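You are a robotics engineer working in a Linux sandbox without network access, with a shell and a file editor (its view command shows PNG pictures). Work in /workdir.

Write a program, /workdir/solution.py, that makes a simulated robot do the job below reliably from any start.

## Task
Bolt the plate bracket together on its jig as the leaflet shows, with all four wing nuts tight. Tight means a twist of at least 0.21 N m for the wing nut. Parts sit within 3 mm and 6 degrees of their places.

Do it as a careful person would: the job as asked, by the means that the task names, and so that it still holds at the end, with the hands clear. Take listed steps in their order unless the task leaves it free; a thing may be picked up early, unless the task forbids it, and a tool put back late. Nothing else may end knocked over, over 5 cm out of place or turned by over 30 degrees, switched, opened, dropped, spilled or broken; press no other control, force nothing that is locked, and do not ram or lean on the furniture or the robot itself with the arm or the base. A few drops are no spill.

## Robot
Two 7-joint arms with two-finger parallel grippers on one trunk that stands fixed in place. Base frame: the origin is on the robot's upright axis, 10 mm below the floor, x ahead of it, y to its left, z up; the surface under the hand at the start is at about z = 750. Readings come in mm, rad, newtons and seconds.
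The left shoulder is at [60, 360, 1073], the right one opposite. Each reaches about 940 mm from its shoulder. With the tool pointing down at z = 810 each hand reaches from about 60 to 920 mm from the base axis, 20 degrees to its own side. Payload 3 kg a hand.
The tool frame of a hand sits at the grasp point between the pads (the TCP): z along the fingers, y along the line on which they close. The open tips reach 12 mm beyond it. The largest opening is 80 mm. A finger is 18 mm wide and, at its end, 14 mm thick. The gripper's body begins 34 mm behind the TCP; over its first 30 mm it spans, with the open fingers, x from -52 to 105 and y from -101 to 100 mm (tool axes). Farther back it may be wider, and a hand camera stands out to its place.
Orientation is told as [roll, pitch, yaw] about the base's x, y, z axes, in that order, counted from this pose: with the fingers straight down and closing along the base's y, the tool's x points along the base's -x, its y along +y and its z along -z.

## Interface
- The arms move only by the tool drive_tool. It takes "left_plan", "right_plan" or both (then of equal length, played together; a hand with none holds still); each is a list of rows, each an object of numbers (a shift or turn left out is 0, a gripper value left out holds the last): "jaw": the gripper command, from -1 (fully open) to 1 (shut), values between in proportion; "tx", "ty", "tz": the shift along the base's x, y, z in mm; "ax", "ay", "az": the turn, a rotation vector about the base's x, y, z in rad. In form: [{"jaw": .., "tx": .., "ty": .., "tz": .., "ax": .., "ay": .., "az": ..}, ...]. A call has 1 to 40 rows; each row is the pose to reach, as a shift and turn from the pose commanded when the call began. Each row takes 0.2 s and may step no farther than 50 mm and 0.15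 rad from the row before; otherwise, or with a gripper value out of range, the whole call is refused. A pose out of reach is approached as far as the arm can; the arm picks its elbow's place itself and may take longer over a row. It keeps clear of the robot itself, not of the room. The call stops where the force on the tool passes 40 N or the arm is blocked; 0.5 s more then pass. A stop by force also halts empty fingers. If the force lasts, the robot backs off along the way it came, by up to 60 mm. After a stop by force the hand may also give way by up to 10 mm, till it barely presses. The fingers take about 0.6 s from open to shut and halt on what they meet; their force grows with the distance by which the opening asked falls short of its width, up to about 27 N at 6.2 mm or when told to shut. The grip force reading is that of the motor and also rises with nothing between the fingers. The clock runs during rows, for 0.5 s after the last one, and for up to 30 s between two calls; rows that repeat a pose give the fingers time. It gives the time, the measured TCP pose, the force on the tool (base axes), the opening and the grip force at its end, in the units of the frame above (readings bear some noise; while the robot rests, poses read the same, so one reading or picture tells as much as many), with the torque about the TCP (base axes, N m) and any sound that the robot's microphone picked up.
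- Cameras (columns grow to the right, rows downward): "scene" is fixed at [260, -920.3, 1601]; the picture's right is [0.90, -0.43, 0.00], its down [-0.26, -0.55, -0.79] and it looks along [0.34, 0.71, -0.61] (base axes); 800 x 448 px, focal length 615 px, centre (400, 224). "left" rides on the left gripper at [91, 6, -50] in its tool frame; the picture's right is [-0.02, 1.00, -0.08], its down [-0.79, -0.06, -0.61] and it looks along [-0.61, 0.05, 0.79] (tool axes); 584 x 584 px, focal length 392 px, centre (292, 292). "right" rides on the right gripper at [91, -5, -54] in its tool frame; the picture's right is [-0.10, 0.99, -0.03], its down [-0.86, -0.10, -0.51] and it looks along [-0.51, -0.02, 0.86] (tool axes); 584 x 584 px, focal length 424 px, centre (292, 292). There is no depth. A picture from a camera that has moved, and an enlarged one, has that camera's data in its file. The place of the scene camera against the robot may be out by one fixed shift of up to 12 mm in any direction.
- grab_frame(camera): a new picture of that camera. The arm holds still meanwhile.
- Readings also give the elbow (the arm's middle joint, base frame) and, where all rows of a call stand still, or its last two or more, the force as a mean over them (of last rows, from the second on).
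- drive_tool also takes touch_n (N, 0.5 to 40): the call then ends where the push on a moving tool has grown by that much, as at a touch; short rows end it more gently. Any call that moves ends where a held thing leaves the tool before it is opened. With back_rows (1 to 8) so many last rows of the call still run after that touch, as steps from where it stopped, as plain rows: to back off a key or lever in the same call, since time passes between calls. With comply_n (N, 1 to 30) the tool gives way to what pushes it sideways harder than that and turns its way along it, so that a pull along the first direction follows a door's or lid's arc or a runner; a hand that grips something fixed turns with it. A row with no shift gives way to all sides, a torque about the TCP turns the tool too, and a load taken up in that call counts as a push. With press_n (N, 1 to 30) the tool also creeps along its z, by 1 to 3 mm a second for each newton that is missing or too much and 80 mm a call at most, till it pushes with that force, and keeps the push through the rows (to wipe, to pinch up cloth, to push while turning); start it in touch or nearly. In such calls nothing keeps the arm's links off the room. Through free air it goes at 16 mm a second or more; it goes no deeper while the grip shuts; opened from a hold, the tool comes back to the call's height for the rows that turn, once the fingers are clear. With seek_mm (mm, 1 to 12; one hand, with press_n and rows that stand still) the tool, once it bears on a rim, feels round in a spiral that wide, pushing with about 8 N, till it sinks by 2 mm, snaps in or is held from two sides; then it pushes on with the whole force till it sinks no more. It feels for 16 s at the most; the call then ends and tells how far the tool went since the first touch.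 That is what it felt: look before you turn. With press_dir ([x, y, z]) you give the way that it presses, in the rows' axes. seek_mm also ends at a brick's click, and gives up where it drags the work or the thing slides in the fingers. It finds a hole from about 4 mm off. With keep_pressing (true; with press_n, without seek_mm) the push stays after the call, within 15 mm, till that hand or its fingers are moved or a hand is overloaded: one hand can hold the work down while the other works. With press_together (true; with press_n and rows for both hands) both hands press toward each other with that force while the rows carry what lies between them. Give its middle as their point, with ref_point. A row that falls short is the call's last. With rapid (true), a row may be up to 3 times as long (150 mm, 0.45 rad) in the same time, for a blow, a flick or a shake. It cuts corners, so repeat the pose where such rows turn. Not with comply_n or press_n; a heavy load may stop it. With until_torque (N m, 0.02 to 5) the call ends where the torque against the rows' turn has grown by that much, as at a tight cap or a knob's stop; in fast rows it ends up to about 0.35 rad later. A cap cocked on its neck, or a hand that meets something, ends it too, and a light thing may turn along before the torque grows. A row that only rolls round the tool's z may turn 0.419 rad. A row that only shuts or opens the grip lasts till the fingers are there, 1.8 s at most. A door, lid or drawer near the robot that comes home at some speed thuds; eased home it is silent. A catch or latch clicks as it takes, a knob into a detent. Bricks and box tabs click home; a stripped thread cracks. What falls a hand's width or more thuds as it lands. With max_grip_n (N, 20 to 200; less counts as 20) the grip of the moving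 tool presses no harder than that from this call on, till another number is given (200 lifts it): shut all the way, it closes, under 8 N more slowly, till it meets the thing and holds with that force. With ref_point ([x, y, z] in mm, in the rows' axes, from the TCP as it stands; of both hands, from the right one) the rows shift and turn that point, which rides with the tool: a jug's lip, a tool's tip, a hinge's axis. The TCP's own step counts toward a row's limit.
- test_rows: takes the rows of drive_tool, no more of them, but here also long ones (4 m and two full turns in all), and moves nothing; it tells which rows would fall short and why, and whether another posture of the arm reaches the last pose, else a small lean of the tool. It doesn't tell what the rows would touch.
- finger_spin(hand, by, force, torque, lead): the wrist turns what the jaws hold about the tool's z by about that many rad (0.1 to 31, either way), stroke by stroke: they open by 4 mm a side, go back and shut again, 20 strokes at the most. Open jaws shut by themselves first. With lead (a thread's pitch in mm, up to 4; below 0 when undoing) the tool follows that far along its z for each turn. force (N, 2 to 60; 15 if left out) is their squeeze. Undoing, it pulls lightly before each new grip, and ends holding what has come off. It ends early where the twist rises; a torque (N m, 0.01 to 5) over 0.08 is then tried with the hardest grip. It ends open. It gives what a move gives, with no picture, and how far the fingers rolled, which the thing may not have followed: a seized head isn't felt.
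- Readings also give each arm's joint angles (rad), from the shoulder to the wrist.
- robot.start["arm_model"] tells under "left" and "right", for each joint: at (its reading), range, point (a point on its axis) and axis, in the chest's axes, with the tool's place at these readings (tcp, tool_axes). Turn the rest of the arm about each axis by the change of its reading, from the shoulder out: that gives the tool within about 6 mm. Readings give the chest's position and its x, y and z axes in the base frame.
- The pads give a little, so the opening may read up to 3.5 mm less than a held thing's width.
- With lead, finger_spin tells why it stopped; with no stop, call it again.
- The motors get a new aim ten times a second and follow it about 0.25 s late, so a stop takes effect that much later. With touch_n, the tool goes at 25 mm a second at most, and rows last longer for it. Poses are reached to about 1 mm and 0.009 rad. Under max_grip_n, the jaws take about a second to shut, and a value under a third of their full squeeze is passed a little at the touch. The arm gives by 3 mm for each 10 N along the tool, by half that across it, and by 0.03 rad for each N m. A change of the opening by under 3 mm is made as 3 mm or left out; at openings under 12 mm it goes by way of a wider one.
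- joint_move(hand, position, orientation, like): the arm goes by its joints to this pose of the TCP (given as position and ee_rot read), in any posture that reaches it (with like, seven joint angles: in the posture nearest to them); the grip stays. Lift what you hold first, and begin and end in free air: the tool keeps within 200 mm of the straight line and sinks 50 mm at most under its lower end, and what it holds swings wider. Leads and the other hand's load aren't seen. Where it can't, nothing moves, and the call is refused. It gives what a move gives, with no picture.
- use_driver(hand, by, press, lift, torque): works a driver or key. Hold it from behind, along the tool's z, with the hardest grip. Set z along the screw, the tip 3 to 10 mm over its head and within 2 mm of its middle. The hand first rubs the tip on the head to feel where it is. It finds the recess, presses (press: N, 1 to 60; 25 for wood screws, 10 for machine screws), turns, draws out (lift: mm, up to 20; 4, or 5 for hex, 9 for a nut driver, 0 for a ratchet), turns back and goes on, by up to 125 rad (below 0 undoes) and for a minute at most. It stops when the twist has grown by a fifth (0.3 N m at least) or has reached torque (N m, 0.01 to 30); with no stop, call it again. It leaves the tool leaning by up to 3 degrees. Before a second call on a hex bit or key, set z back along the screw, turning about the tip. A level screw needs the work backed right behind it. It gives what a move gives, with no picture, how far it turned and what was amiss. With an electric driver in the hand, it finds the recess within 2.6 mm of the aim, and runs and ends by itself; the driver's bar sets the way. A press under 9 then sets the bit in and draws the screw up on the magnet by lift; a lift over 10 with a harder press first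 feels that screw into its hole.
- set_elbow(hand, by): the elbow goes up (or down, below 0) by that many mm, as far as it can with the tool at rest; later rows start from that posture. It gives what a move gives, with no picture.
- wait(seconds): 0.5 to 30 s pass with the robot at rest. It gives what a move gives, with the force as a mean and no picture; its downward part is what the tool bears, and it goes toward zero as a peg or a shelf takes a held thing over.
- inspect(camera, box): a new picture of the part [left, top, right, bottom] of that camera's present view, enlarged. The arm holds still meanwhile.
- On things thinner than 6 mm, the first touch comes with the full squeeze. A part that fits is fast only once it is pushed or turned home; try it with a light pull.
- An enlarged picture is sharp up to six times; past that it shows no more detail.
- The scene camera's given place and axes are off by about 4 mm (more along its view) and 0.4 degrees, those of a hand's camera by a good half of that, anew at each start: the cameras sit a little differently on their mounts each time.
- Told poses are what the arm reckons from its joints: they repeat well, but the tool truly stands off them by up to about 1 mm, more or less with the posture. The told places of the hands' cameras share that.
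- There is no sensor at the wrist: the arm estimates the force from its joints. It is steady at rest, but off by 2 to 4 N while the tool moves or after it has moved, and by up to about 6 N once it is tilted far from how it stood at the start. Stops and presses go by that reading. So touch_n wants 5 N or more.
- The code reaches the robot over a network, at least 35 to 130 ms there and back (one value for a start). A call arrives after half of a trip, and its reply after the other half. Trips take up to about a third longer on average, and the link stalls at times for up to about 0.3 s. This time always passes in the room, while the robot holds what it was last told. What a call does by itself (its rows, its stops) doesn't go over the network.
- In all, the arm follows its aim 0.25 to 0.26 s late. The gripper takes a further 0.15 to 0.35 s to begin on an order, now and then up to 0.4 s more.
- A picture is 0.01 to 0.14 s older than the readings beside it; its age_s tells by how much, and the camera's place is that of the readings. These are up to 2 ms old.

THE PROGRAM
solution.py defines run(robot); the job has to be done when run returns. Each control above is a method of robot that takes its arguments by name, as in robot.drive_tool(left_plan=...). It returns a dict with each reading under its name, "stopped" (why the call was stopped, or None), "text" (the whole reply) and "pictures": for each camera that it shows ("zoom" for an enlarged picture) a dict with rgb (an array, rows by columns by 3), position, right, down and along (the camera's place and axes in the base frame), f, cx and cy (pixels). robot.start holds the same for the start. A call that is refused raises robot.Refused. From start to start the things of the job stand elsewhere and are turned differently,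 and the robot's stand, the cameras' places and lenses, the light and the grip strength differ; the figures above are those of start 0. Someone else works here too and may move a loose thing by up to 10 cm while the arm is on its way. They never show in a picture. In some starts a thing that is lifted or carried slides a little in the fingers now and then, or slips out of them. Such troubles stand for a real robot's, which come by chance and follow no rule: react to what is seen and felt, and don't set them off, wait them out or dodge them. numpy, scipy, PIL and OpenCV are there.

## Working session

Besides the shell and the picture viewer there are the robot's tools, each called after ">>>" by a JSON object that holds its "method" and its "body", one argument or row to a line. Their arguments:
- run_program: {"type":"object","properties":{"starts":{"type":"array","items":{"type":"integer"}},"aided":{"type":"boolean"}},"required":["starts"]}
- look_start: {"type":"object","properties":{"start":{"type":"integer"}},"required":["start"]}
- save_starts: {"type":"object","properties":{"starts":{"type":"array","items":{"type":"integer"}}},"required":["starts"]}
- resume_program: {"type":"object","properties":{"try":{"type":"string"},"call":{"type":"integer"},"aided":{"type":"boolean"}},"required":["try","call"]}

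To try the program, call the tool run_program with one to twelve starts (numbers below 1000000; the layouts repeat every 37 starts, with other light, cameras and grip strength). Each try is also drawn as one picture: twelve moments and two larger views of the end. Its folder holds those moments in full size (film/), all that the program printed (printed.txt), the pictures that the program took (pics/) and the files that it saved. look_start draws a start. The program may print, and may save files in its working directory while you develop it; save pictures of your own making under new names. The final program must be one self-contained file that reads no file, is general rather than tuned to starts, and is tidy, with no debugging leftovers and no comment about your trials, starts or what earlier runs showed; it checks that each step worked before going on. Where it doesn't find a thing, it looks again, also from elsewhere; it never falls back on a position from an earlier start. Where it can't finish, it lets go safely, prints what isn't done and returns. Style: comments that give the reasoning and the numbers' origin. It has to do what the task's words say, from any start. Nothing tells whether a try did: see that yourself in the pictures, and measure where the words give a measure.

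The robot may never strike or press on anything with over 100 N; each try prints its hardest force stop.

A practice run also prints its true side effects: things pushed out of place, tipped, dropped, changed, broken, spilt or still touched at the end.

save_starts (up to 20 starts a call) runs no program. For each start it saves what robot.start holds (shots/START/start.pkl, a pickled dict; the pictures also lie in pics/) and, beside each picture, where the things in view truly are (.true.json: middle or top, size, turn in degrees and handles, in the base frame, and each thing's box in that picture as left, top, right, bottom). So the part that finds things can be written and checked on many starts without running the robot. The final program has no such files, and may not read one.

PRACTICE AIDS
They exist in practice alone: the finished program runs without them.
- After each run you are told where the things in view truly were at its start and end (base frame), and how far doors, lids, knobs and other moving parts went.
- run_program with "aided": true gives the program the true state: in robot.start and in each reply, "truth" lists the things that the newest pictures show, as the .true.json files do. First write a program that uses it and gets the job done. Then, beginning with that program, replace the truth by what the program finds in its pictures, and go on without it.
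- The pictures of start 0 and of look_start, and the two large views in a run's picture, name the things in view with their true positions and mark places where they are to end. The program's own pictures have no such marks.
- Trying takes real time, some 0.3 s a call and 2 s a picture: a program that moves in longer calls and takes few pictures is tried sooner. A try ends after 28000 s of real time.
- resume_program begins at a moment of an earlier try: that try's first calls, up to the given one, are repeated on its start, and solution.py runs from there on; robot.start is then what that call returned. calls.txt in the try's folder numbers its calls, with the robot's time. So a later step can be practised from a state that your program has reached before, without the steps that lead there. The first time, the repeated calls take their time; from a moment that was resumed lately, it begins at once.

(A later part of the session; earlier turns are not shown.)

```bash
cd /workdir && wc -l src/*.py && cat src/a_base.py src/b_shape.py src/c_kit.py
```

```text
   84 src/a_base.py
   86 src/b_shape.py
  114 src/c_kit.py
  252 src/d_view.py
  178 src/e_arm.py
  156 src/f_bench.py
  203 src/g_plan.py
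  252 src/h_look.py
  249 src/i_job.py
  166 src/j_run.py
 1740 total
import collections
import contextlib
import copy
import functools
import itertools

import cv2
import numpy as np
from scipy.optimize import least_squares
from scipy.spatial.transform import Rotation

# ---------------------------------------------------------------------------
# Poses: 4x4 matrices in the base frame, mm and rad.
# ---------------------------------------------------------------------------

UP = np.array([0.0, 0.0, 1.0])
DEG = np.pi / 180


def shift(x, y=None, z=None):
    pose = np.eye(4)
    pose[:3, 3] = x if y is None else (x, y, z)
    return pose


def turn(x, y=None, z=None):
    pose = np.eye(4)
    pose[:3, :3] = cv2.Rodrigues(np.array(x if y is None else (x, y, z), float))[0]
    return pose


def inverse(pose):
    back = np.eye(4)
    back[:3, :3] = pose[:3, :3].T
    back[:3, 3] = -pose[:3, :3].T @ pose[:3, 3]
    return back


def apply(pose, points):
    return np.asarray(points, float) @ pose[:3, :3].T + pose[:3, 3]


def rotvec(pose):
    return Rotation.from_matrix(pose[:3, :3]).as_rotvec()


def placed(pose, point):
    """The pose's orientation at another point."""
    pose = pose.copy()
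    pose[:3, 3] = point
    return pose


def about(point, rotation):
    """The motion that turns things about a point."""
    return shift(point) @ rotation @ shift(-np.asarray(point))


def unit(vector):
    return vector / np.maximum(np.linalg.norm(vector, axis=-1, keepdims=True), 1e-9)


def wrap(angle, period=2 * np.pi):
    return (angle + period / 2) % period - period / 2


def heading(vector):
    return np.arctan2(vector[1], vector[0])


def tilt(pose):
    return np.arccos(np.clip(pose[2, 2], -1, 1))


def aligning(a, b):
    """The shortest turn that takes direction a to direction b."""
    axis = np.cross(a, b)
    return turn(unit(axis) * np.arctan2(np.linalg.norm(axis), np.dot(a, b)))


DOWN = turn(0, np.pi, 0)  # fingers straight down, hand camera on the robot's side
YAWS = [turn(0, 0, k * 15 * DEG) for k in range(24)]


# ---------------------------------------------------------------------------
# Shapes: unions of convex solids, with the edges that a camera can see.
# ---------------------------------------------------------------------------

def ring(radius, z, corners=24, x=0.0, y=0.0):
    angles = np.arange(corners) * 2 * np.pi / corners
    return np.c_[x + radius * np.cos(angles), y + radius * np.sin(angles), np.full(corners, z)]


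def oblong(half_x, half_y, z, radius=0.0, x=0.0, y=0.0):
    """A rectangle, its corners rounded by the radius."""
    points = []
    for quarter, (sx, sy) in enumerate(((1, 1), (-1, 1), (-1, -1), (1, -1))):
        for angle in (quarter + np.linspace(0, 1, 5 if radius else 1)) * np.pi / 2:
            points.append((x + sx * (half_x - radius) + radius * np.cos(angle),
                           y + sy * (half_y - radius) + radius * np.sin(angle), z))
    return np.array(points)


def prism(outline, height):
    return outline, outline + height * UP


def block(xs, ys, zs):
    return prism(oblong(np.ptp(xs) / 2, np.ptp(ys) / 2, min(zs), 0, np.mean(xs), np.mean(ys)), np.ptp(zs))


class Shape:
    """Solids are pairs of outlines joined corner by corner. Rims are outlines
    drawn on a face (the mouths of holes), each with that face's normal."""

    def __init__(self, solids, rims=(), spacing=0.8):
        self.solids, self.spacing = solids, spacing
        self.planes = []
        edges = []
        for low, high in solids:
            middle = (low.mean(0) + high.mean(0)) / 2
            low_next, high_next = np.roll(low, -1, 0), np.roll(high, -1, 0)
            sides = unit(np.cross(low_next - low, high - low))
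            sides *= np.sign(np.sum(sides * (low - middle), 1))[:, None]
            cap = unit(np.cross(low, low_next).sum(0))
            cap *= np.sign(cap @ (high[0] - middle))
            self.planes.append((np.vstack([sides, cap, -cap]),
                                np.r_[np.sum(sides * low, 1), cap @ high[0], -cap @ low[0]]))
            for i, side in enumerate(sides):
                edges += [(low[i], low_next[i], side, -cap), (high[i], high_next[i], side, cap),
                          (low[i], high[i], side, sides[i - 1])]
        for outline, normal in rims:
            edges += [(a, b, normal, np.zeros(3)) for a, b in zip(outline, np.roll(outline, -1, 0))]
        samples = []
        for a, b, one, other in edges:
            count = max(1, round(np.linalg.norm(b - a) / spacing))
            samples += [(a + (b - a) * (k + 0.5) / count, unit(b - a), one, other) for k in range(count)]
        self.points, self.tangents, self.one, self.other = np.array(samples).transpose(1, 0, 2)
        self.sharp = np.sum(self.one * self.other, 1) < np.cos(40 * DEG)
        self.corners = np.vstack([np.vstack(solid) for solid in solids])
        self.middle = (self.corners.min(0) + self.corners.max(0)) / 2
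        self.radius = np.linalg.norm(self.corners - self.middle, axis=1).max()

    def hides(self, points, eye):
        """Which points have a solid between them and the eye (all in the shape's frame)."""
        hidden = np.zeros(len(points), bool)
        for normals, offsets in self.planes:
            room = offsets - 0.03 - points @ normals.T  # shrunk, so that no edge hides itself
            rate = (eye - points) @ normals.T
            crossing = room / np.where(np.abs(rate) < 1e-9, 1e-9, rate)
            hidden |= np.where(rate < 0, crossing, 0).max(1) < np.where(rate < 0, 1, crossing).min(1)
        return hidden

    def distance(self, points):
        """A lower bound of each point's distance from the shape; below 0 inside."""
        return np.min([(points @ normals.T - offsets).max(1) for normals, offsets in self.planes], 0)

    def edges(self, pose, eye):
        """Points and tangents of the outline and the creases seen from the eye."""
        eye = apply(inverse(pose), eye)
        one = np.sum((eye - self.points) * self.one, 1) > 0
        other = np.sum((eye - self.points) * self.other, 1) > 0
        seen = np.flatnonzero((one ^ other) | (self.sharp & one & other))
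        seen = seen[~self.hides(self.points[seen], eye)]
        # Edges seen end-on would crowd into a few pixels and count many times over.
        cells = np.round(unit(self.points[seen] - eye) * np.linalg.norm(self.middle - eye) / (0.7 * self.spacing))
        seen = seen[np.sort(np.unique(cells @ (1, 1e4, 1e8), return_index=True)[1])]
        return apply(pose, self.points[seen]), self.tangents[seen] @ pose[:3, :3].T


# ---------------------------------------------------------------------------
# The kit, measured in close-up pictures. A part's frame has its origin in the
# middle of its foot and z up as it is assembled. The board's frame lies on the
# board's top under the middle of the jig, y along the row of sockets.
# ---------------------------------------------------------------------------

HEX = 1 / np.sqrt(3)  # a hexagon's corner radius for each mm across its flats
STATIONS = (-90.0, -30.0, 30.0, 90.0)  # sockets along the jig, holes along the plates
TABLE = -9.0
TABLE_EDGE = -258.0
JIG_TOP = 10.0
SOCKET_TOP = 21.6
SOCKET_FLOOR = 17.8
REST_TOP = 14.0
PEG_TOP = 9.7
BOLT_LENGTH = 38.8
PEGS = [shift(-86, -170 - 58 * k, 0) for k in range(4)]
WOOD_RINGS = [shift(55, -170 - 58 * k, 0) for k in range(4)]
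CRADLES = [shift(-136, 0, REST_TOP)] + [shift(-40, y, REST_TOP) @ turn(0, 0, np.pi / 2) for y in (200, 310)]
RESTS = [cradle @ shift(0, y, -REST_TOP) for cradle in CRADLES for y in (-60, 60)]  # two bear each sheet
SLOT_RIMS = [oblong(2.5, 15, 3, 2.4, x, y) for x in (-17, 17) for y in (-60, 60)]
WING = np.array([(4, 1.1), (10.9, 3.3), (16.1, 11.1), (15.3, 14.8), (13.4, 16.5), (9.1, 15.9), (4, 6.1)])


def tube(radius, bore, height):
    """The solid and the two rims of a bored cylinder."""
    return [prism(ring(radius, 0), height)], [(ring(bore, 0), -UP), (ring(bore, height), UP)]


def sheet(thickness, slots):
    holes = [ring(3.6, thickness, 24, 0, y) for y in STATIONS]
    return Shape([prism(oblong(28, 104, 0, 9), thickness)], [(rim, UP) for rim in holes + slots], 2.0)


def wing_nut():
    hub, rims = tube(6.5, 3.25, 8.0)
    wings = [tuple(np.c_[side * WING[:, 0], np.full(len(WING), y), WING[:, 1]] for y in (-1.27, 1.27))
             for side in (1, -1)]
    return Shape(hub + wings, rims)


def bolt_end(length):
    """The chamfered end of a bolt's shank, as far as it stands out."""
    chamfer = BOLT_LENGTH - 1.0
    return [(ring(3, BOLT_LENGTH - length), ring(3, chamfer)), (ring(3, chamfer), ring(2, BOLT_LENGTH))]


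def leaflet():
    """A card that leans back, with the frame and the dark panel that are printed on it."""
    lean = turn(0, -60 * DEG, 0)
    drawn = [oblong(133, 205, 0, 0, 141), oblong(34, 92.5, 0, 0, 46, -102.5)]
    return Shape([tuple(apply(lean, face) for face in block((0, 305), (-214, 214), (-1, 0)))],
                 [(apply(lean, outline), lean[:3, 2]) for outline in drawn], 6)


BOARD = Shape([block((-225, 104), (-389, 389), (TABLE, 0))], [(oblong(9, 60, 0, 0, -210.5), UP)], 2)
JIG = Shape([block((-45, 45), (-120, 120), (0, JIG_TOP))]
            + [prism(ring(10.4, JIG_TOP, 24, 0, y), SOCKET_TOP - JIG_TOP) for y in STATIONS], spacing=4)
SOCKET = Shape([prism(ring(10.4, JIG_TOP), SOCKET_TOP - JIG_TOP)], [(ring(10.6 * HEX, SOCKET_TOP, 6), UP)], 0.6)
WOOD_RING = Shape(*tube(11, 6.5, 5))
PEG = Shape([prism(ring(5.3, 0), PEG_TOP), prism(ring(2.3, PEG_TOP), 2)])
REST = Shape([block((-24, 24), (-5, 5), (0, REST_TOP))])
LEAFLET = leaflet()
SLOTS = Shape([prism(rim, 0.01) for rim in SLOT_RIMS], spacing=2)
BOLT_TIP = Shape(bolt_end(6), spacing=0.4)


class Kind:
    """A kind of part: how many there are, in how many turns about its axis it looks the
    same (24 for round), and how it can lie on its side, as (tilt, roll) in degrees."""

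    def __init__(self, name, shape, count, fold, lying=()):
        self.name, self.shape, self.count, self.fold = name, shape, count, fold
        self.height = shape.corners[:, 2].max()
        attitudes = YAWS[:24 // fold] + [yaw @ turn(0, lean * DEG, 0) @ turn(0, 0, roll * DEG)
                                         for yaw in YAWS for lean, roll in lying]
        self.rests = [self.resting(attitude) for attitude in attitudes]

    def rests_level(self, pose):
        """Whether the part could stay in this attitude on a level top."""
        return min(abs(abs(rest[2, 2]) - abs(pose[2, 2])) + abs(np.sin(tilt(rest)) - np.sin(tilt(pose)))
                   for rest in self.rests) < 0.15

    def resting(self, attitude):
        """The pose with its middle over the origin and its lowest point on z = 0."""
        pose = placed(attitude, 0) @ shift(-self.shape.middle)
        return shift(0, 0, -apply(pose, self.shape.corners)[:, 2].min()) @ pose


BOLT = Kind("bolt", Shape([prism(ring(10 * HEX, 0, 6), 3.9)] + bolt_end(BOLT_LENGTH - 3.9)), 4, 6, [(93.4, 30)])
PLATE = Kind("plate", sheet(3, SLOT_RIMS), 2, 2)
LINER = Kind("liner", sheet(5, []), 1, 2)
SPACER = Kind("spacer", Shape(*tube(9, 3.5, 16)), 4, 24, [(90, 0)])
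WASHER = Kind("washer", Shape(*tube(9, 3.3, 1.6)), 4, 24)
NUT = Kind("wing nut", wing_nut(), 4, 2, [(90, 73), (90, 90), (90, 107)])  # it rolls till a wing touches
SHEETS, SMALL_PARTS = (PLATE, LINER), (BOLT, SPACER, WASHER, NUT)


class Part:
    def __init__(self, kind, pose, support=1.0):
        self.kind, self.shape, self.pose, self.support = kind, kind.shape, pose, support
        self.seat = None  # once it is fitted
        self.staged = False  # set down by the robot where it is easy to take
        self.failed_grips = []

    @property
    def middle(self):
        return apply(self.pose, self.shape.middle)

    @property
    def upright(self):
        return tilt(self.pose) < 25 * DEG or self.kind in (PLATE, LINER, WASHER)
```

```bash
cd /workdir && cat src/d_view.py src/e_arm.py
```

```text
# ---------------------------------------------------------------------------
# Seeing. Colours and light change and bright metal mirrors its surroundings,
# so things are found by their edges: those are crisp, while shadows and the
# wood's grain are soft.
# ---------------------------------------------------------------------------

def crisp_gradients(image):
    """Colour gradients along columns and rows, less their smooth part."""
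    band = cv2.GaussianBlur(image, (0, 0), 1.0) - cv2.GaussianBlur(image, (0, 0), 4.0)
    return cv2.Sobel(band, -1, 1, 0, scale=1 / 8), cv2.Sobel(band, -1, 0, 1, scale=1 / 8)


def sample(image, pixels):
    pixels = (pixels - 0.5).astype(np.float32)  # a pixel's middle is half a pixel in
    return cv2.remap(image, pixels[..., 0], pixels[..., 1], cv2.INTER_LINEAR, borderMode=cv2.BORDER_REPLICATE)


def camera_pose(picture):
    left, _, right = np.linalg.svd(np.c_[picture["right"], picture["down"], picture["along"]])
    pose = shift(picture["position"])
    pose[:3, :3] = left @ right
    return pose


class View:
    """A picture, its camera's pose and the (shape, pose) pairs known to block it."""

    def __init__(self, picture, correction=np.eye(4), screens=()):
        self.rgb = picture["rgb"]
        self.focal = picture["f"]
        self.centre = np.array([picture["cx"], picture["cy"]])
        self.pose = camera_pose(picture) @ correction
        self.screens = list(screens)

    @property
    def eye(self):
        return self.pose[:3, 3]

    def gradients(self):
        """Scaled so that 1 is a faint edge: three times the picture's grain."""
        across, down = crisp_gradients(self.rgb.astype(np.float32))
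        grain = np.percentile(np.sqrt((across ** 2 + down ** 2).sum(2))[::3, ::3], 40)
        return np.array([across, down]) / max(3 * grain, 0.8)

    def edge_pixels(self):
        """A mask of thin edges, and the direction across the edge at each pixel."""
        across, down = self.gradients
        xx, yy, xy = (across * across).sum(2), (down * down).sum(2), (across * down).sum(2)
        strength, angle = np.sqrt(xx + yy), np.arctan2(2 * xy, xx - yy) / 2
        thin = cv2.Canny(*[(100 * strength * part).astype(np.int16) for part in (np.cos(angle), np.sin(angle))],
                         100, 160, L2gradient=True)
        return (thin > 0) & (strength > 0.3 * cv2.dilate(strength, np.ones((15, 15), np.uint8))), angle

    @property
    def strong_edges(self):
        """Edges without the ragged rims of shadows, which are under 6 grey levels a pixel."""
        return self.edge_pixels[0] & (np.square(self.gradients).sum((0, 3)) > 2.5 ** 2)

    def edge_distances(self):
        """For each of 12 directions, the distance (px) to the nearest edge that runs so."""
        edges, angle = self.edge_pixels
        return np.array([cv2.distanceTransform(
            (~(edges & (np.abs(wrap(angle - k * np.pi / 12, np.pi)) < 20 * DEG))).astype(np.uint8), cv2.DIST_L2, 3)
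            for k in range(12)])

    def seen_from(self, frame):
        """The same picture, with its poses counted from another frame."""
        view = copy.copy(self)
        view.pose = inverse(frame) @ self.pose
        view.screens = [(shape, inverse(frame) @ pose) for shape, pose in self.screens]
        return view

    def project(self, points):
        local = apply(inverse(self.pose), points)
        return self.centre + self.focal * local[..., :2] / np.maximum(local[..., 2:], 1)

    def fill(self, mask, solids, pose):
        for solid in solids:
            outline = self.project(apply(pose, np.vstack(solid))).clip(-30000, 30000)
            cv2.fillConvexPoly(mask, cv2.convexHull(outline.astype(np.int32)), 1)

    def trace(self, mask, shape, pose, margin, value):
        """Mark the pixels within the margin (mm) of the shape's edges."""
        points = shape.edges(pose, self.eye)[0]
        for point in points[self.frames(self.project(points))]:
            cv2.circle(mask, self.project(point).astype(int).tolist(), int(1 + margin / self.pixel_size(point)), value, -1)

    def frames(self, pixels):
        return np.all((pixels > 4) & (pixels < np.array(self.rgb.shape[1::-1]) - 4), -1)

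    def shows(self, points):
        seen = self.frames(self.project(points))
        for shape, pose in self.screens:
            back = inverse(pose)
            seen[seen] = ~shape.hides(apply(back, points[seen]), apply(back, self.eye))
        return seen

    def edge_offsets(self, shape, pose, reach):
        """For each visible edge point of the shape: the direction across the edge
        and across the line of sight, and how far that way (mm, up to the reach)
        the picture has an edge; NaN where it has none."""
        points, tangents = shape.edges(pose, self.eye)
        seen = self.shows(points)
        points, tangents = points[seen], tangents[seen]
        if not len(points):
            return points, tangents, np.zeros(0)
        sideways = unit(np.cross(tangents, points - self.eye))
        pixels = self.project(points)
        along = unit(self.project(points + 0.1 * tangents) - pixels)
        normals = along[:, ::-1] * (1, -1)
        scale = np.sum((self.project(points + 0.1 * sideways) - pixels) * normals, 1) / 0.1
        span = max(2.0, reach * np.median(np.abs(scale)))
        steps = np.arange(-np.ceil(span) - 1, np.ceil(span) + 2)
        lines = pixels[:, None] + steps[:, None] * normals[:, None]
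        across, down = (sample(gradient, lines) for gradient in self.gradients)
        nx, ny = normals.T[:, :, None, None]
        strength = np.linalg.norm(across * nx + down * ny, axis=2)
        askew = np.linalg.norm(across * ny - down * nx, axis=2)[:, 1:-1]
        before, here, after = strength[:, :-2], strength[:, 1:-1], strength[:, 2:]
        # The filter rings: a strong edge has side lobes of a fifth of its height.
        crest = cv2.dilate(strength, np.ones((1, 13), np.uint8))[:, 1:-1]
        peak = (here >= before) & (here > after) & (here > 1) & (here > 1.5 * askew) & (here > 0.3 * crest)
        merit = peak * np.minimum(here, 4) ** 0.5 * np.exp(-(steps[1:-1] / span) ** 2)
        rows, best = np.arange(len(points)), merit.argmax(1)
        before, here, after = before[rows, best], here[rows, best], after[rows, best]
        found = steps[best + 1] + 0.5 * (before - after) / np.minimum(before - 2 * here + after, -1e-6)
        return points, sideways, np.where(merit[rows, best] > 0, found / scale, np.nan)

    def on_level(self, pixels, z):
        """Where the lines of sight through the pixels meet a height."""
        flat = (np.asarray(pixels, float) - self.centre) / self.focal
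        rays = np.concatenate([flat, np.ones_like(flat[..., :1])], -1) @ self.pose[:3, :3].T
        return self.eye + rays * (z - self.eye[2]) / np.minimum(rays[..., 2:], -1e-3)

    def likeness(self, shape, pose, shifts, slack):
        """For each shift of the pose, how near (0 to 1) the shape's edges come to the picture's."""
        points, tangents = shape.edges(pose, self.eye)
        seen = np.flatnonzero(self.shows(points))
        if len(seen) < 0.2 * len(points):
            return np.zeros(len(shifts))
        seen = seen[np.linspace(0, len(seen) - 1, 70).astype(int)]
        points = points[seen]
        along = self.project(points + 0.1 * tangents[seen]) - self.project(points)
        directions = np.round(np.arctan2(along[:, 0], -along[:, 1]) * 12 / np.pi).astype(int) % 12
        local = apply(inverse(self.pose), points).T[:, None] + (shifts @ self.pose[:3, :3]).T[..., None]
        columns, rows = (np.clip(self.centre[k] + self.focal * local[k] / local[2], 0,
                                 self.rgb.shape[1 - k] - 1).astype(int) for k in (0, 1))
        gaps = self.edge_distances[directions, rows, columns] * self.pixel_size(pose[:3, 3]) / slack
        return np.mean(1 / (1 + gaps ** 2), 1)

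    def pixel_size(self, point):
        return np.linalg.norm(point - self.eye) / self.focal

    def support(self, shape, pose):
        """The share of the shape's visible edges that the picture bears out."""
        slack = max(0.22, 0.9 * self.pixel_size(pose[:3, 3]))
        offsets = self.edge_offsets(shape, pose, slack)[2]
        return np.sum(np.abs(offsets) < slack) / max(len(offsets), 20)

    def stray_share(self, shape, pose):
        """The share of the picture's edges within the shape's outline that aren't the shape's."""
        inside = np.zeros(self.rgb.shape[:2], np.uint8)
        self.fill(inside, shape.solids, pose)
        stray = inside.copy()
        self.trace(stray, shape, pose, 1, 0)
        edges = self.strong_edges
        return stray[edges].sum() / max(1, cv2.dilate(inside, np.ones((5, 5), np.uint8))[edges].sum())


def edge_equations(view, shape, pose, reach):
    """Weighted equations for a small shift and turn of the shape about its middle."""
    points, sideways, offsets = view.edge_offsets(shape, pose, reach)
    found = np.isfinite(offsets)
    points, sideways, offsets = points[found], sideways[found], offsets[found]
    noise = max(reach / 3, 0.5 * view.pixel_size(pose[:3, 3]))
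    weights = 1 / np.sqrt(noise ** 2 + offsets ** 2) / 3  # neighbours' errors are alike: 9 count as one
    return points, sideways * weights[:, None], offsets * weights


def fit(views, shape, guess, doubt, reach=2.0):
    """Move the shape's edges onto the pictures' edges. The doubt is that of the guess:
    three shifts and three turns in the base's axes. Gives the pose and its support."""
    pose, moved = guess, np.zeros(6)
    stiffness = np.diag(1 / np.square(doubt))
    for width in np.repeat(np.geomspace(reach, 0.3, 4), 2):
        middle = apply(pose, shape.middle)
        normal, pull = stiffness.copy(), -stiffness @ moved
        for view in views:
            points, sideways, offsets = edge_equations(view, shape, pose, width)
            rows = np.c_[sideways, np.cross(points - middle, sideways)]
            normal += rows.T @ rows
            pull += rows.T @ offsets
        step = np.linalg.solve(normal, pull)
        moved += step
        pose = shift(step[:3]) @ about(middle, turn(step[3:])) @ pose
    return pose, np.mean([view.support(shape, pose) for view in views])


def grid(reach, step, axes=(0, 1)):
    """Shifts that fill a square, along two of the axes."""
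    line = np.arange(-int(reach / step), int(reach / step) + 1) * step
    shifts = np.zeros((len(line) ** 2, 3))
    shifts[:, axes] = list(itertools.product(line, line))
    return shifts


def search(views, shape, guesses, shifts, doubt, slack=1.0, tries=4):
    """The best fit among the guessed poses, each tried at all the shifts."""
    ranked = []
    for guess in guesses:
        likeness = sum(view.likeness(shape, guess, shifts, slack) for view in views)
        ranked.append((likeness.max(), shift(shifts[likeness.argmax()]) @ guess))
    ranked.sort(key=lambda entry: -entry[0])
    return max((fit(views, shape, guess, doubt, 1.5 * slack) for _, guess in ranked[:tries]),
               key=lambda result: result[1])


def tumble(views, shape, pose, doubt, spans):
    """Fit a part that may lean on something: try attitudes up to each span (rad) from the best one so far."""
    best = fit(views, shape, pose, doubt, 1)
    for span in spans:
        while best[1] < 0.75:
            middle = apply(best[0], shape.middle)
            guesses = [about(middle, turn(angles)) @ best[0]
                       for angles in itertools.product(np.linspace(-span, span, 5), repeat=3)]
            slack = np.sqrt(span * shape.radius / 11)
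            other = search(views, shape, guesses, slack * grid(4, 1), doubt, slack)
            if other[1] < best[1] + 0.03:
                break
            best = other
    return best


def calibrate(views, shape, sightings):
    """Find the error of a camera's told mount from one landmark's pose as each view has
    it: all lines of sight must meet in one point. Gives the correction and that point."""
    rays = [unit(apply(inverse(view.pose) @ pose, shape.corners.max(0) * UP)) for view, pose in zip(views, sightings)]
    point = np.mean([apply(pose, shape.corners.max(0) * UP) for pose in sightings], 0)

    def misfit(x):
        correction = shift(x[:3]) @ turn(x[3:6])
        misses = [np.cross(ray, apply(inverse(view.pose @ correction), x[6:])) for view, ray in zip(views, rays)]
        # Readings are steady to 0.1 mm; the mount is told to a few mm and 0.25 degrees.
        return np.r_[np.ravel(misses) / 0.15, x[:3] / 4, x[3:6] / 0.004]

    result = least_squares(misfit, np.r_[np.zeros(6), point], loss="soft_l1", f_scale=2)
    return shift(result.x[:3]) @ turn(result.x[3:6]), result.x[6:], result.fun[:-6] * 0.15


# ---------------------------------------------------------------------------
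# An arm and its hand. The hand's solids follow the robot's data sheet.
# ---------------------------------------------------------------------------

def skin(solids, spacing):
    """Points that cover the faces of four-sided solids."""
    points = []
    for low, high in solids:
        counts = [int(np.ceil(np.linalg.norm(corner - low[0]) / spacing)) + 1 for corner in (low[1], low[3], high[0])]
        shares = np.array(list(itertools.product(*[np.linspace(0, 1, count) for count in counts])))
        u, v, w = shares[((shares == 0) | (shares == 1)).any(1)].T[:, :, None]
        points.append(sum(share * (face[0] + u * (face[1] - face[0]) + v * (face[3] - face[0]))
                          for share, face in ((1 - w, low), (w, high))))
    return np.vstack(points)


FINGERTIP = 12.0  # beyond the TCP
PAD = 9.0  # half a finger's width
AIM_STEP = np.array([0.8] * 3 + [0.0087] * 3)  # the smallest shifts and turns that the arm makes
FINGER = Shape([block((-PAD, PAD), (0, 14), (-6, FINGERTIP)),
                (oblong(11, 6, -36, 0, 0, 21), oblong(10, 4, -6, 0, 0, 11.5))], spacing=50)
FINGER_SKIN = np.vstack([skin(FINGER.solids[:1], 3), skin(FINGER.solids[1:], 5)])
BODY_SKIN = np.vstack([skin([block((-31, 31), (-101, 101), (-100, -34)),  # the gripper's body
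                             block((-52, -31), (-18, 18), (-85, -40)),  # its plug
                             block((72, 113), (-26, 26), (-85, -48))], 8),  # the camera
                       skin([block((-48, 48), (-48, 48), (-250, -100))], 16)])  # the wrist


@functools.lru_cache(None)
def finger_skin(opening):
    points = FINGER_SKIN + (0, opening / 2, 0)
    return np.vstack([points, points * (-1, -1, 1)])


class Setback(Exception):
    """A step went wrong; it may work after another look."""


class Arm:
    def __init__(self, robot, side):
        self.robot, self.side = robot, side
        self.read(robot.start)
        self.aim = self.pose  # the commanded pose, which the rows count from
        model = robot.start["arm_model"][side]
        self.shoulder = np.add(model["point"][0], robot.start["chest position"])
        self.roll_range = np.sort(np.array(model["range"][6]) * (1 if side == "left" else -1))
        self.wound_back = self.roll_range[1] - 0.8  # the roll from which nuts are turned
        self.easy_posture = model["at"]
        picture = robot.start["pictures"].get(side) or robot.grab_frame(camera=side)["pictures"][side]
        self.mount = inverse(self.pose) @ camera_pose(picture)
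        self.focal, self.picture_size = picture["f"], len(picture["rgb"])
        self.correction = np.eye(4)  # of the camera's told mount
        self.stations = {}  # the sockets' poses as this arm's joints reckon them
        self.idle_torques = []  # readings about the vertical with nothing to resist
        self.load = self.grip = self.hold = None  # the part in the hand, how it was taken, its pose in the tool's frame

    def read(self, reply):
        self.pose = shift(reply[self.side + "_position"])
        self.pose[:3, :3] = Rotation.from_euler("xyz", reply[self.side + "_ee_rot"]).as_matrix() @ DOWN[:3, :3]
        self.force = np.array(reply[self.side + "_wrist_force"])
        self.torque = np.array(reply[self.side + "_torque"])
        self.width = reply[self.side + "_width"]
        self.joints = np.array(reply[self.side + "_joint angles"])
        return reply["stopped"]

    def bearing(self, point):
        return heading(point - self.shoulder)

    def attitude(self, pose):
        """The tool's lean from the vertical (a rotation vector) and its roll about
        its own axis, counted from the arm's bearing as the last joint counts it."""
        lean = aligning(-UP, pose[:3, 2])
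        roll = heading(-(inverse(lean) @ pose)[:3, 0]) - self.bearing(pose[:3, 3])
        return rotvec(lean), wrap(roll - self.roll_range.mean()) + self.roll_range.mean()

    @property
    def roll(self):
        return self.attitude(self.aim)[1]

    def posed(self, point, lean=(0, 0, 0), roll=0.0):
        return shift(point) @ turn(lean) @ turn(0, 0, self.bearing(point) + roll) @ DOWN

    def strain(self, pose):
        """0 for a pose that the arm takes with ease, about 1 for each joint near its limit,
        infinite beyond. The wrist lies 207 mm behind the TCP and 88 mm beside the tool's
        axis; upper arm and forearm span 719 mm. Close by, the forearm hangs steeply,
        and the wrist can't bend the tool outward past it."""
        along = pose[:3, 2]
        span = pose[:3, 3] - 207 * along - self.shoulder
        stretch = np.linalg.norm(span - 88 * unit(span - (span @ along) * along))
        roll = self.attitude(pose)[1]
        spare_roll = min(roll - self.roll_range[0], self.roll_range[1] - roll)
        outward = np.arcsin(along[:2] @ unit(span[:2]))
        if not 240 < stretch < 712 or spare_roll < 0.25 or outward > np.interp(stretch, (300, 700), (10, 50)) * DEG:
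            return np.inf
        return np.interp(stretch, (240, 330, 670, 712), (1, 0, 0, 1)) + np.interp(spare_roll, (0.25, 0.8), (1, 0))

    def effort(self, pose):
        """The seconds that it takes to get to a pose."""
        return max(np.linalg.norm(pose[:3, 3] - self.aim[:3, 3]) / 200, abs(self.attitude(pose)[1] - self.roll) / 0.7)

    def drive(self, poses, opening=None, stride=45.0, swing=0.14, rest=0, **options):
        """Go through the poses in rows of at most stride (mm) and swing (rad), then
        stand still for so many rows. Gives why the arm was stopped, or None."""
        path = [self.aim]
        for pose in poses:
            start = path[-1]
            way, angle = pose[:3, 3] - start[:3, 3], rotvec(pose @ inverse(start))
            count = int(max(1, np.ceil(np.linalg.norm(way) / stride), np.ceil(np.linalg.norm(angle) / swing)))
            path += [placed(turn(angle * share) @ start, start[:3, 3] + way * share)
                     for share in np.arange(1, count + 1) / count]
        path = path[1:] + path[-1:] * rest
        for first in range(0, len(path), 40):
            part = path[first:first + 40]
            rows = [dict(zip(("tx", "ty", "tz", "ax", "ay", "az"),
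                             np.r_[pose[:3, 3] - self.aim[:3, 3], rotvec(pose @ inverse(self.aim))].tolist()))
                    for pose in part]
            if opening is not None:
                rows[0]["jaw"] = float(1 - opening / 40)
            stopped = self.read(self.robot.drive_tool(**{self.side + "_plan": rows}, **options))
            self.aim = self.pose if stopped else part[-1]
            if stopped:
                return stopped
        return None

    def error(self, pose):
        return np.r_[pose[:3, 3] - self.pose[:3, 3], rotvec(pose @ inverse(self.pose))]

    def settle_at(self, pose, via=()):
        """Come as near to a pose in free air as the arm's steps allow; the aim keeps the correction."""
        stopped = self.drive([*via, pose], stride=12, rest=2)
        miss = self.error(pose)[:3]
        if not stopped and np.abs(miss[:2]).max() > 0.6:
            stopped = self.drive([shift(miss * (np.abs(miss) > 0.6)) @ pose], rest=2)
        return stopped

    def spin(self, angle, sink=0.0, step=0.4, opening=None, **options):
        """Roll about the tool's axis, clockwise as seen from above, and sink by so many mm meanwhile."""
        shares = np.linspace(0, 1, 2 + int(abs(angle) / step))[1:]
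        poses = [shift(0, 0, -sink * share) @ self.aim @ turn(0, 0, angle * share) for share in shares]
        try:
            return self.drive(poses, opening, swing=0.41, rest=2, **options)
        except self.robot.Refused:  # only rows that the robot counts as pure rolls may be so long
            return self.drive(poses, opening, rest=2, **options)

    @property
    def twisted(self):
        """Near its base the arm may swing its shoulder half round, and then works at its joints' limits."""
        return np.abs(self.joints[[0, 2]]).max() > 1.8

    def untwist(self):
        orientation = Rotation.from_matrix((self.aim @ DOWN)[:3, :3]).as_euler("xyz")
        with contextlib.suppress(self.robot.Refused):
            self.read(self.robot.joint_move(hand=self.side, position=self.aim[:3, 3].tolist(),
                                            orientation=orientation.tolist(), like=self.easy_posture))

    def set_opening(self, opening):
        self.drive([self.aim], opening, rest=2)

    def outline(self):
        """Points of the hand and its load, in the tool's frame."""
        load = [apply(self.hold, self.load.shape.corners)] if self.load else []
        return np.vstack([BODY_SKIN, finger_skin(round(self.width)), *load])

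    def fingers(self):
        return [(FINGER, self.pose @ turn(0, 0, angle) @ shift(0, self.width / 2, 0)) for angle in (0, np.pi)]

    def look(self, points, margin):
        """An enlarged picture of the points with a margin (mm) round them."""
        local = apply(inverse(self.pose @ self.mount @ self.correction), np.atleast_2d(points))
        pixels = self.picture_size / 2 + self.focal * local[:, :2] / local[:, 2:]
        side = np.ptp(pixels, axis=0).max() + 2 * margin * self.focal / local[:, 2].min()
        side = int(np.clip(side, self.picture_size / 6, self.picture_size))  # sharp up to six times
        corner = np.clip((pixels.min(0) + pixels.max(0) - side) / 2, 0, self.picture_size - side).astype(int)
        reply = self.robot.inspect(camera=self.side, box=np.r_[corner, corner + side].tolist())
        return View(reply["pictures"]["zoom"], self.correction, self.fingers())
```

```bash
cd /workdir && cat src/f_bench.py
```

```text
# ---------------------------------------------------------------------------
# What lies where on the bench.
# ---------------------------------------------------------------------------

# A part that is there has about 0.85 of its edges borne out. Clutter seldom gives more
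# than 0.45, but long straight edges can bear out up to 0.75 of a sheet that isn't there.
SEEN = 0.55
SURE = 0.78


class Relief:
    """The height of the topmost thing over each square mm of the table."""

    SIZE = (1400, 2000)
    CORNER = np.array([0, -900])

    def __init__(self, table, things):
        self.heights = np.full(self.SIZE, table, np.float32)
        self.widened = {0: self.heights}
        for shape, pose in things:
            for solid, (normals, offsets) in zip(shape.solids, shape.planes):
                outline = apply(pose, np.vstack(solid))[:, :2] - self.CORNER
                low = np.floor(outline.min(0)).astype(int)
                mask = np.zeros(np.ceil(outline.max(0)).astype(int) - low + 1, np.uint8)
                cv2.fillConvexPoly(mask, cv2.convexHull(np.round(outline - low)[:, ::-1].astype(np.int32)), 1)
                cells = np.argwhere(mask) + low
                normals = normals @ pose[:3, :3].T
                upper = normals[:, 2] > 0.2
                normals, offsets = normals[upper], offsets[upper] + normals[upper] @ pose[:3, 3]
                tops = ((offsets - (cells + self.CORNER) @ normals[:, :2].T) / normals[:, 2]).min(1)
                cells = tuple(np.clip(cells, 0, np.array(self.SIZE) - 1).T)
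                self.heights[cells] = np.maximum(self.heights[cells], tops)

    def under(self, points, margin=0):
        """The greatest height within the margin (mm) of each point."""
        if margin not in self.widened:
            disc = cv2.getStructuringElement(cv2.MORPH_ELLIPSE, (2 * margin + 1,) * 2)
            self.widened[margin] = cv2.dilate(self.heights, disc)
        cells = (np.asarray(points)[..., :2] - self.CORNER + 0.5).astype(int)
        return self.widened[margin].take(cells @ (self.SIZE[1], 1), mode="clip")

    def clearance(self, points, margin):
        return np.min(points[:, 2] - self.under(points, margin))


class Bench:
    def __init__(self, board, leaflet_pose):
        self.board, self.level = board, board[2, 3]
        self.fixtures = [(JIG, board), (LEAFLET, leaflet_pose)] + [
            (shape, board @ pose) for shape, poses in ((PEG, PEGS), (WOOD_RING, WOOD_RINGS), (REST, RESTS))
            for pose in poses]
        self.loose, self.fitted = [], []
        self.bare = self.relief([])

    def parts(self, without=None):
        return [part for part in self.loose + self.fitted if part is not without]

    def things(self, parts):
        return self.fixtures + [(part.shape, part.pose) for part in parts]

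    def relief(self, parts):
        return Relief(self.level + TABLE, [(BOARD, self.board)] + self.things(parts))

    def ground(self, without=None):
        """The relief of all that a part may lie on."""
        return self.relief([part for part in self.parts(without) if part.kind in SHEETS])

    def missing(self, kinds):
        return [kind for kind in kinds if sum(part.kind is kind for part in self.parts()) < kind.count]

    def settle(self, part, pose):
        """Note a part's measured pose: either end up if both are alike, and on what
        bears it. Gives False if that pose lies sunk in the ground, and so can't be."""
        if part.kind not in (BOLT, NUT) and pose[2, 2] < 0:
            pose = pose @ about(part.shape.middle, turn(np.pi, 0, 0))
        gap = self.ground(part).clearance(apply(pose, part.shape.corners), 0)
        part.pose = shift(0, 0, -gap) @ pose if abs(gap) < 2 else pose
        return np.mean(apply(pose, part.shape.corners)[:, 2] < self.bare.under(apply(pose, part.shape.corners)) - 2) < 0.1

    def add(self, part):
        """Note a newly seen part, unless a known one fills its place."""
        if all(np.linalg.norm(other.middle - part.middle) > 9 for other in self.parts() if other.kind is part.kind):
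            self.settle(part, part.pose)
            self.loose.append(part)

    def clue(self, view, examined):
        """The most marked new place where the view has edges of no known thing that run
        in more than one direction (shadows of long things run in one), or None."""
        known = np.zeros(view.rgb.shape[:2], np.uint8)
        for shape, pose in [(BOARD, self.board)] + self.things(self.parts()) + view.screens:
            bears = shape in (BOARD, JIG, PLATE.shape, LINER.shape)  # something may lie on these
            view.fill(known, shape.solids[bears:], pose)
            if bears:
                view.trace(known, shape, pose, 0 if shape is BOARD else 2, 1)
        edges = view.strong_edges & (cv2.dilate(known, np.ones((11, 11), np.uint8)) == 0)
        on_table = apply(inverse(self.board), view.on_level(np.argwhere(edges)[:, ::-1], self.level + TABLE))
        edges[edges] = on_table[:, 0] > TABLE_EDGE + 3
        scale = 1 / view.pixel_size(view.on_level(np.array(edges.shape) / 2, self.level))
        angle = view.edge_pixels[1]
        total, cosine, sine = (cv2.GaussianBlur((edges * weight).astype(np.float32), (0, 0), 7 * scale) * scale
                               for weight in (1, np.cos(2 * angle), np.sin(2 * angle)))
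        crossing = total - np.hypot(cosine, sine)  # mm of edge for each square mm; a part has 0.06 or more
        crossing[crossing < 0.7 * cv2.dilate(crossing, np.ones((int(24 * scale),) * 2, np.uint8))] = 0
        for place in examined:
            cv2.circle(crossing, view.project(place).clip(-9999, 9999).astype(int).tolist(), int(17 * scale), 0, -1)
        return view.on_level(cv2.minMaxLoc(crossing)[3], self.level + 8) if crossing.max() > 0.025 else None

    def identify(self, view, place, kinds):
        """The small part that best explains the edges at a place, if any does."""
        heights = self.ground().under(place + grid(15, 5))
        levels, counts = np.unique(np.round(heights - self.level), return_counts=True)
        pixel, found = view.project(place), []
        for kind in kinds:
            guesses = []
            for level, rest in itertools.product(self.level + levels[np.argsort(-counts)[:3]], kind.rests):
                spot = view.on_level(pixel, level + apply(rest, kind.shape.middle)[2])
                guesses.append(shift(spot[0], spot[1], level) @ rest)
            found.append(Part(kind, *search([view], kind.shape, guesses, grid(15, 1), (3, 3, 1, 0.1, 0.1, 0.2))))
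        for spans in ((0.15,), (0.6, 0.15))[:len(levels)]:  # only at a step can a part lean far
            if not any(self.certain(view, part) for part in found):
                found += [Part(part.kind, *tumble([view], part.shape, part.pose, (3, 3, 1, 0.2, 0.2, 0.2), spans))
                          for part in found[:len(kinds)] if part.support > 0.3]
        # The label is as wide as a spacer, but no part has print on it.
        found = [part for part in found if part.support > SEEN and view.stray_share(part.shape, part.pose) < 0.35]
        return max(found, default=None,  # a washer's edges are a part of a spacer's: weigh by their length
                   key=lambda part: (part.support - 0.4) * len(part.shape.edges(part.pose, view.eye)[0]))

    @staticmethod
    def certain(view, part):
        """Whether one view is proof enough of a part."""
        return (part.support > SURE and part.kind.rests_level(part.pose)
                and view.stray_share(part.shape, part.pose) < 0.3)

    def identify_sheet(self, view, place):
        """The best plate or liner within 200 mm of a place that isn't known yet, if any."""
        shifts = grid(200, 4)
        for other in self.parts():
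            if other.kind in SHEETS:
                shifts = shifts[np.linalg.norm((place + shifts - other.middle)[:, :2], axis=1) > 45]
        doubt, found = (5, 5, 2, 0.03, 0.03, 0.1), []
        for level in (REST_TOP, 0, 30):  # on its rests, on the board, or fallen across other things
            guesses = [shift(place[0], place[1], self.level + level) @ turn(0, 0, yaw * DEG)
                       for yaw in range(0, 180, 3)]
            pose, support = search([view], LINER.shape, guesses, shifts, doubt, 2.5)
            pose, support = tumble([view], LINER.shape, pose, (5, 5, 8, 0.2, 0.2, 0.1), (0.3, 0.1))
            slots = fit([view], SLOTS, pose @ shift(0, 0, 1), (1, 1, 1, 0.01, 0.01, 0.01))
            kind, pose = (PLATE, slots[0]) if slots[1] > 0.4 else (LINER, pose)
            part = Part(kind, *fit([view], kind.shape, pose, doubt, 3))
            if part.support > SEEN and all(np.linalg.norm(other.middle - part.middle) > 40
                                           for other in self.loose if other.kind in SHEETS):
                found.append(part)
                if part.support > SURE:
                    break
        return max(found, key=lambda part: part.support, default=None)
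```

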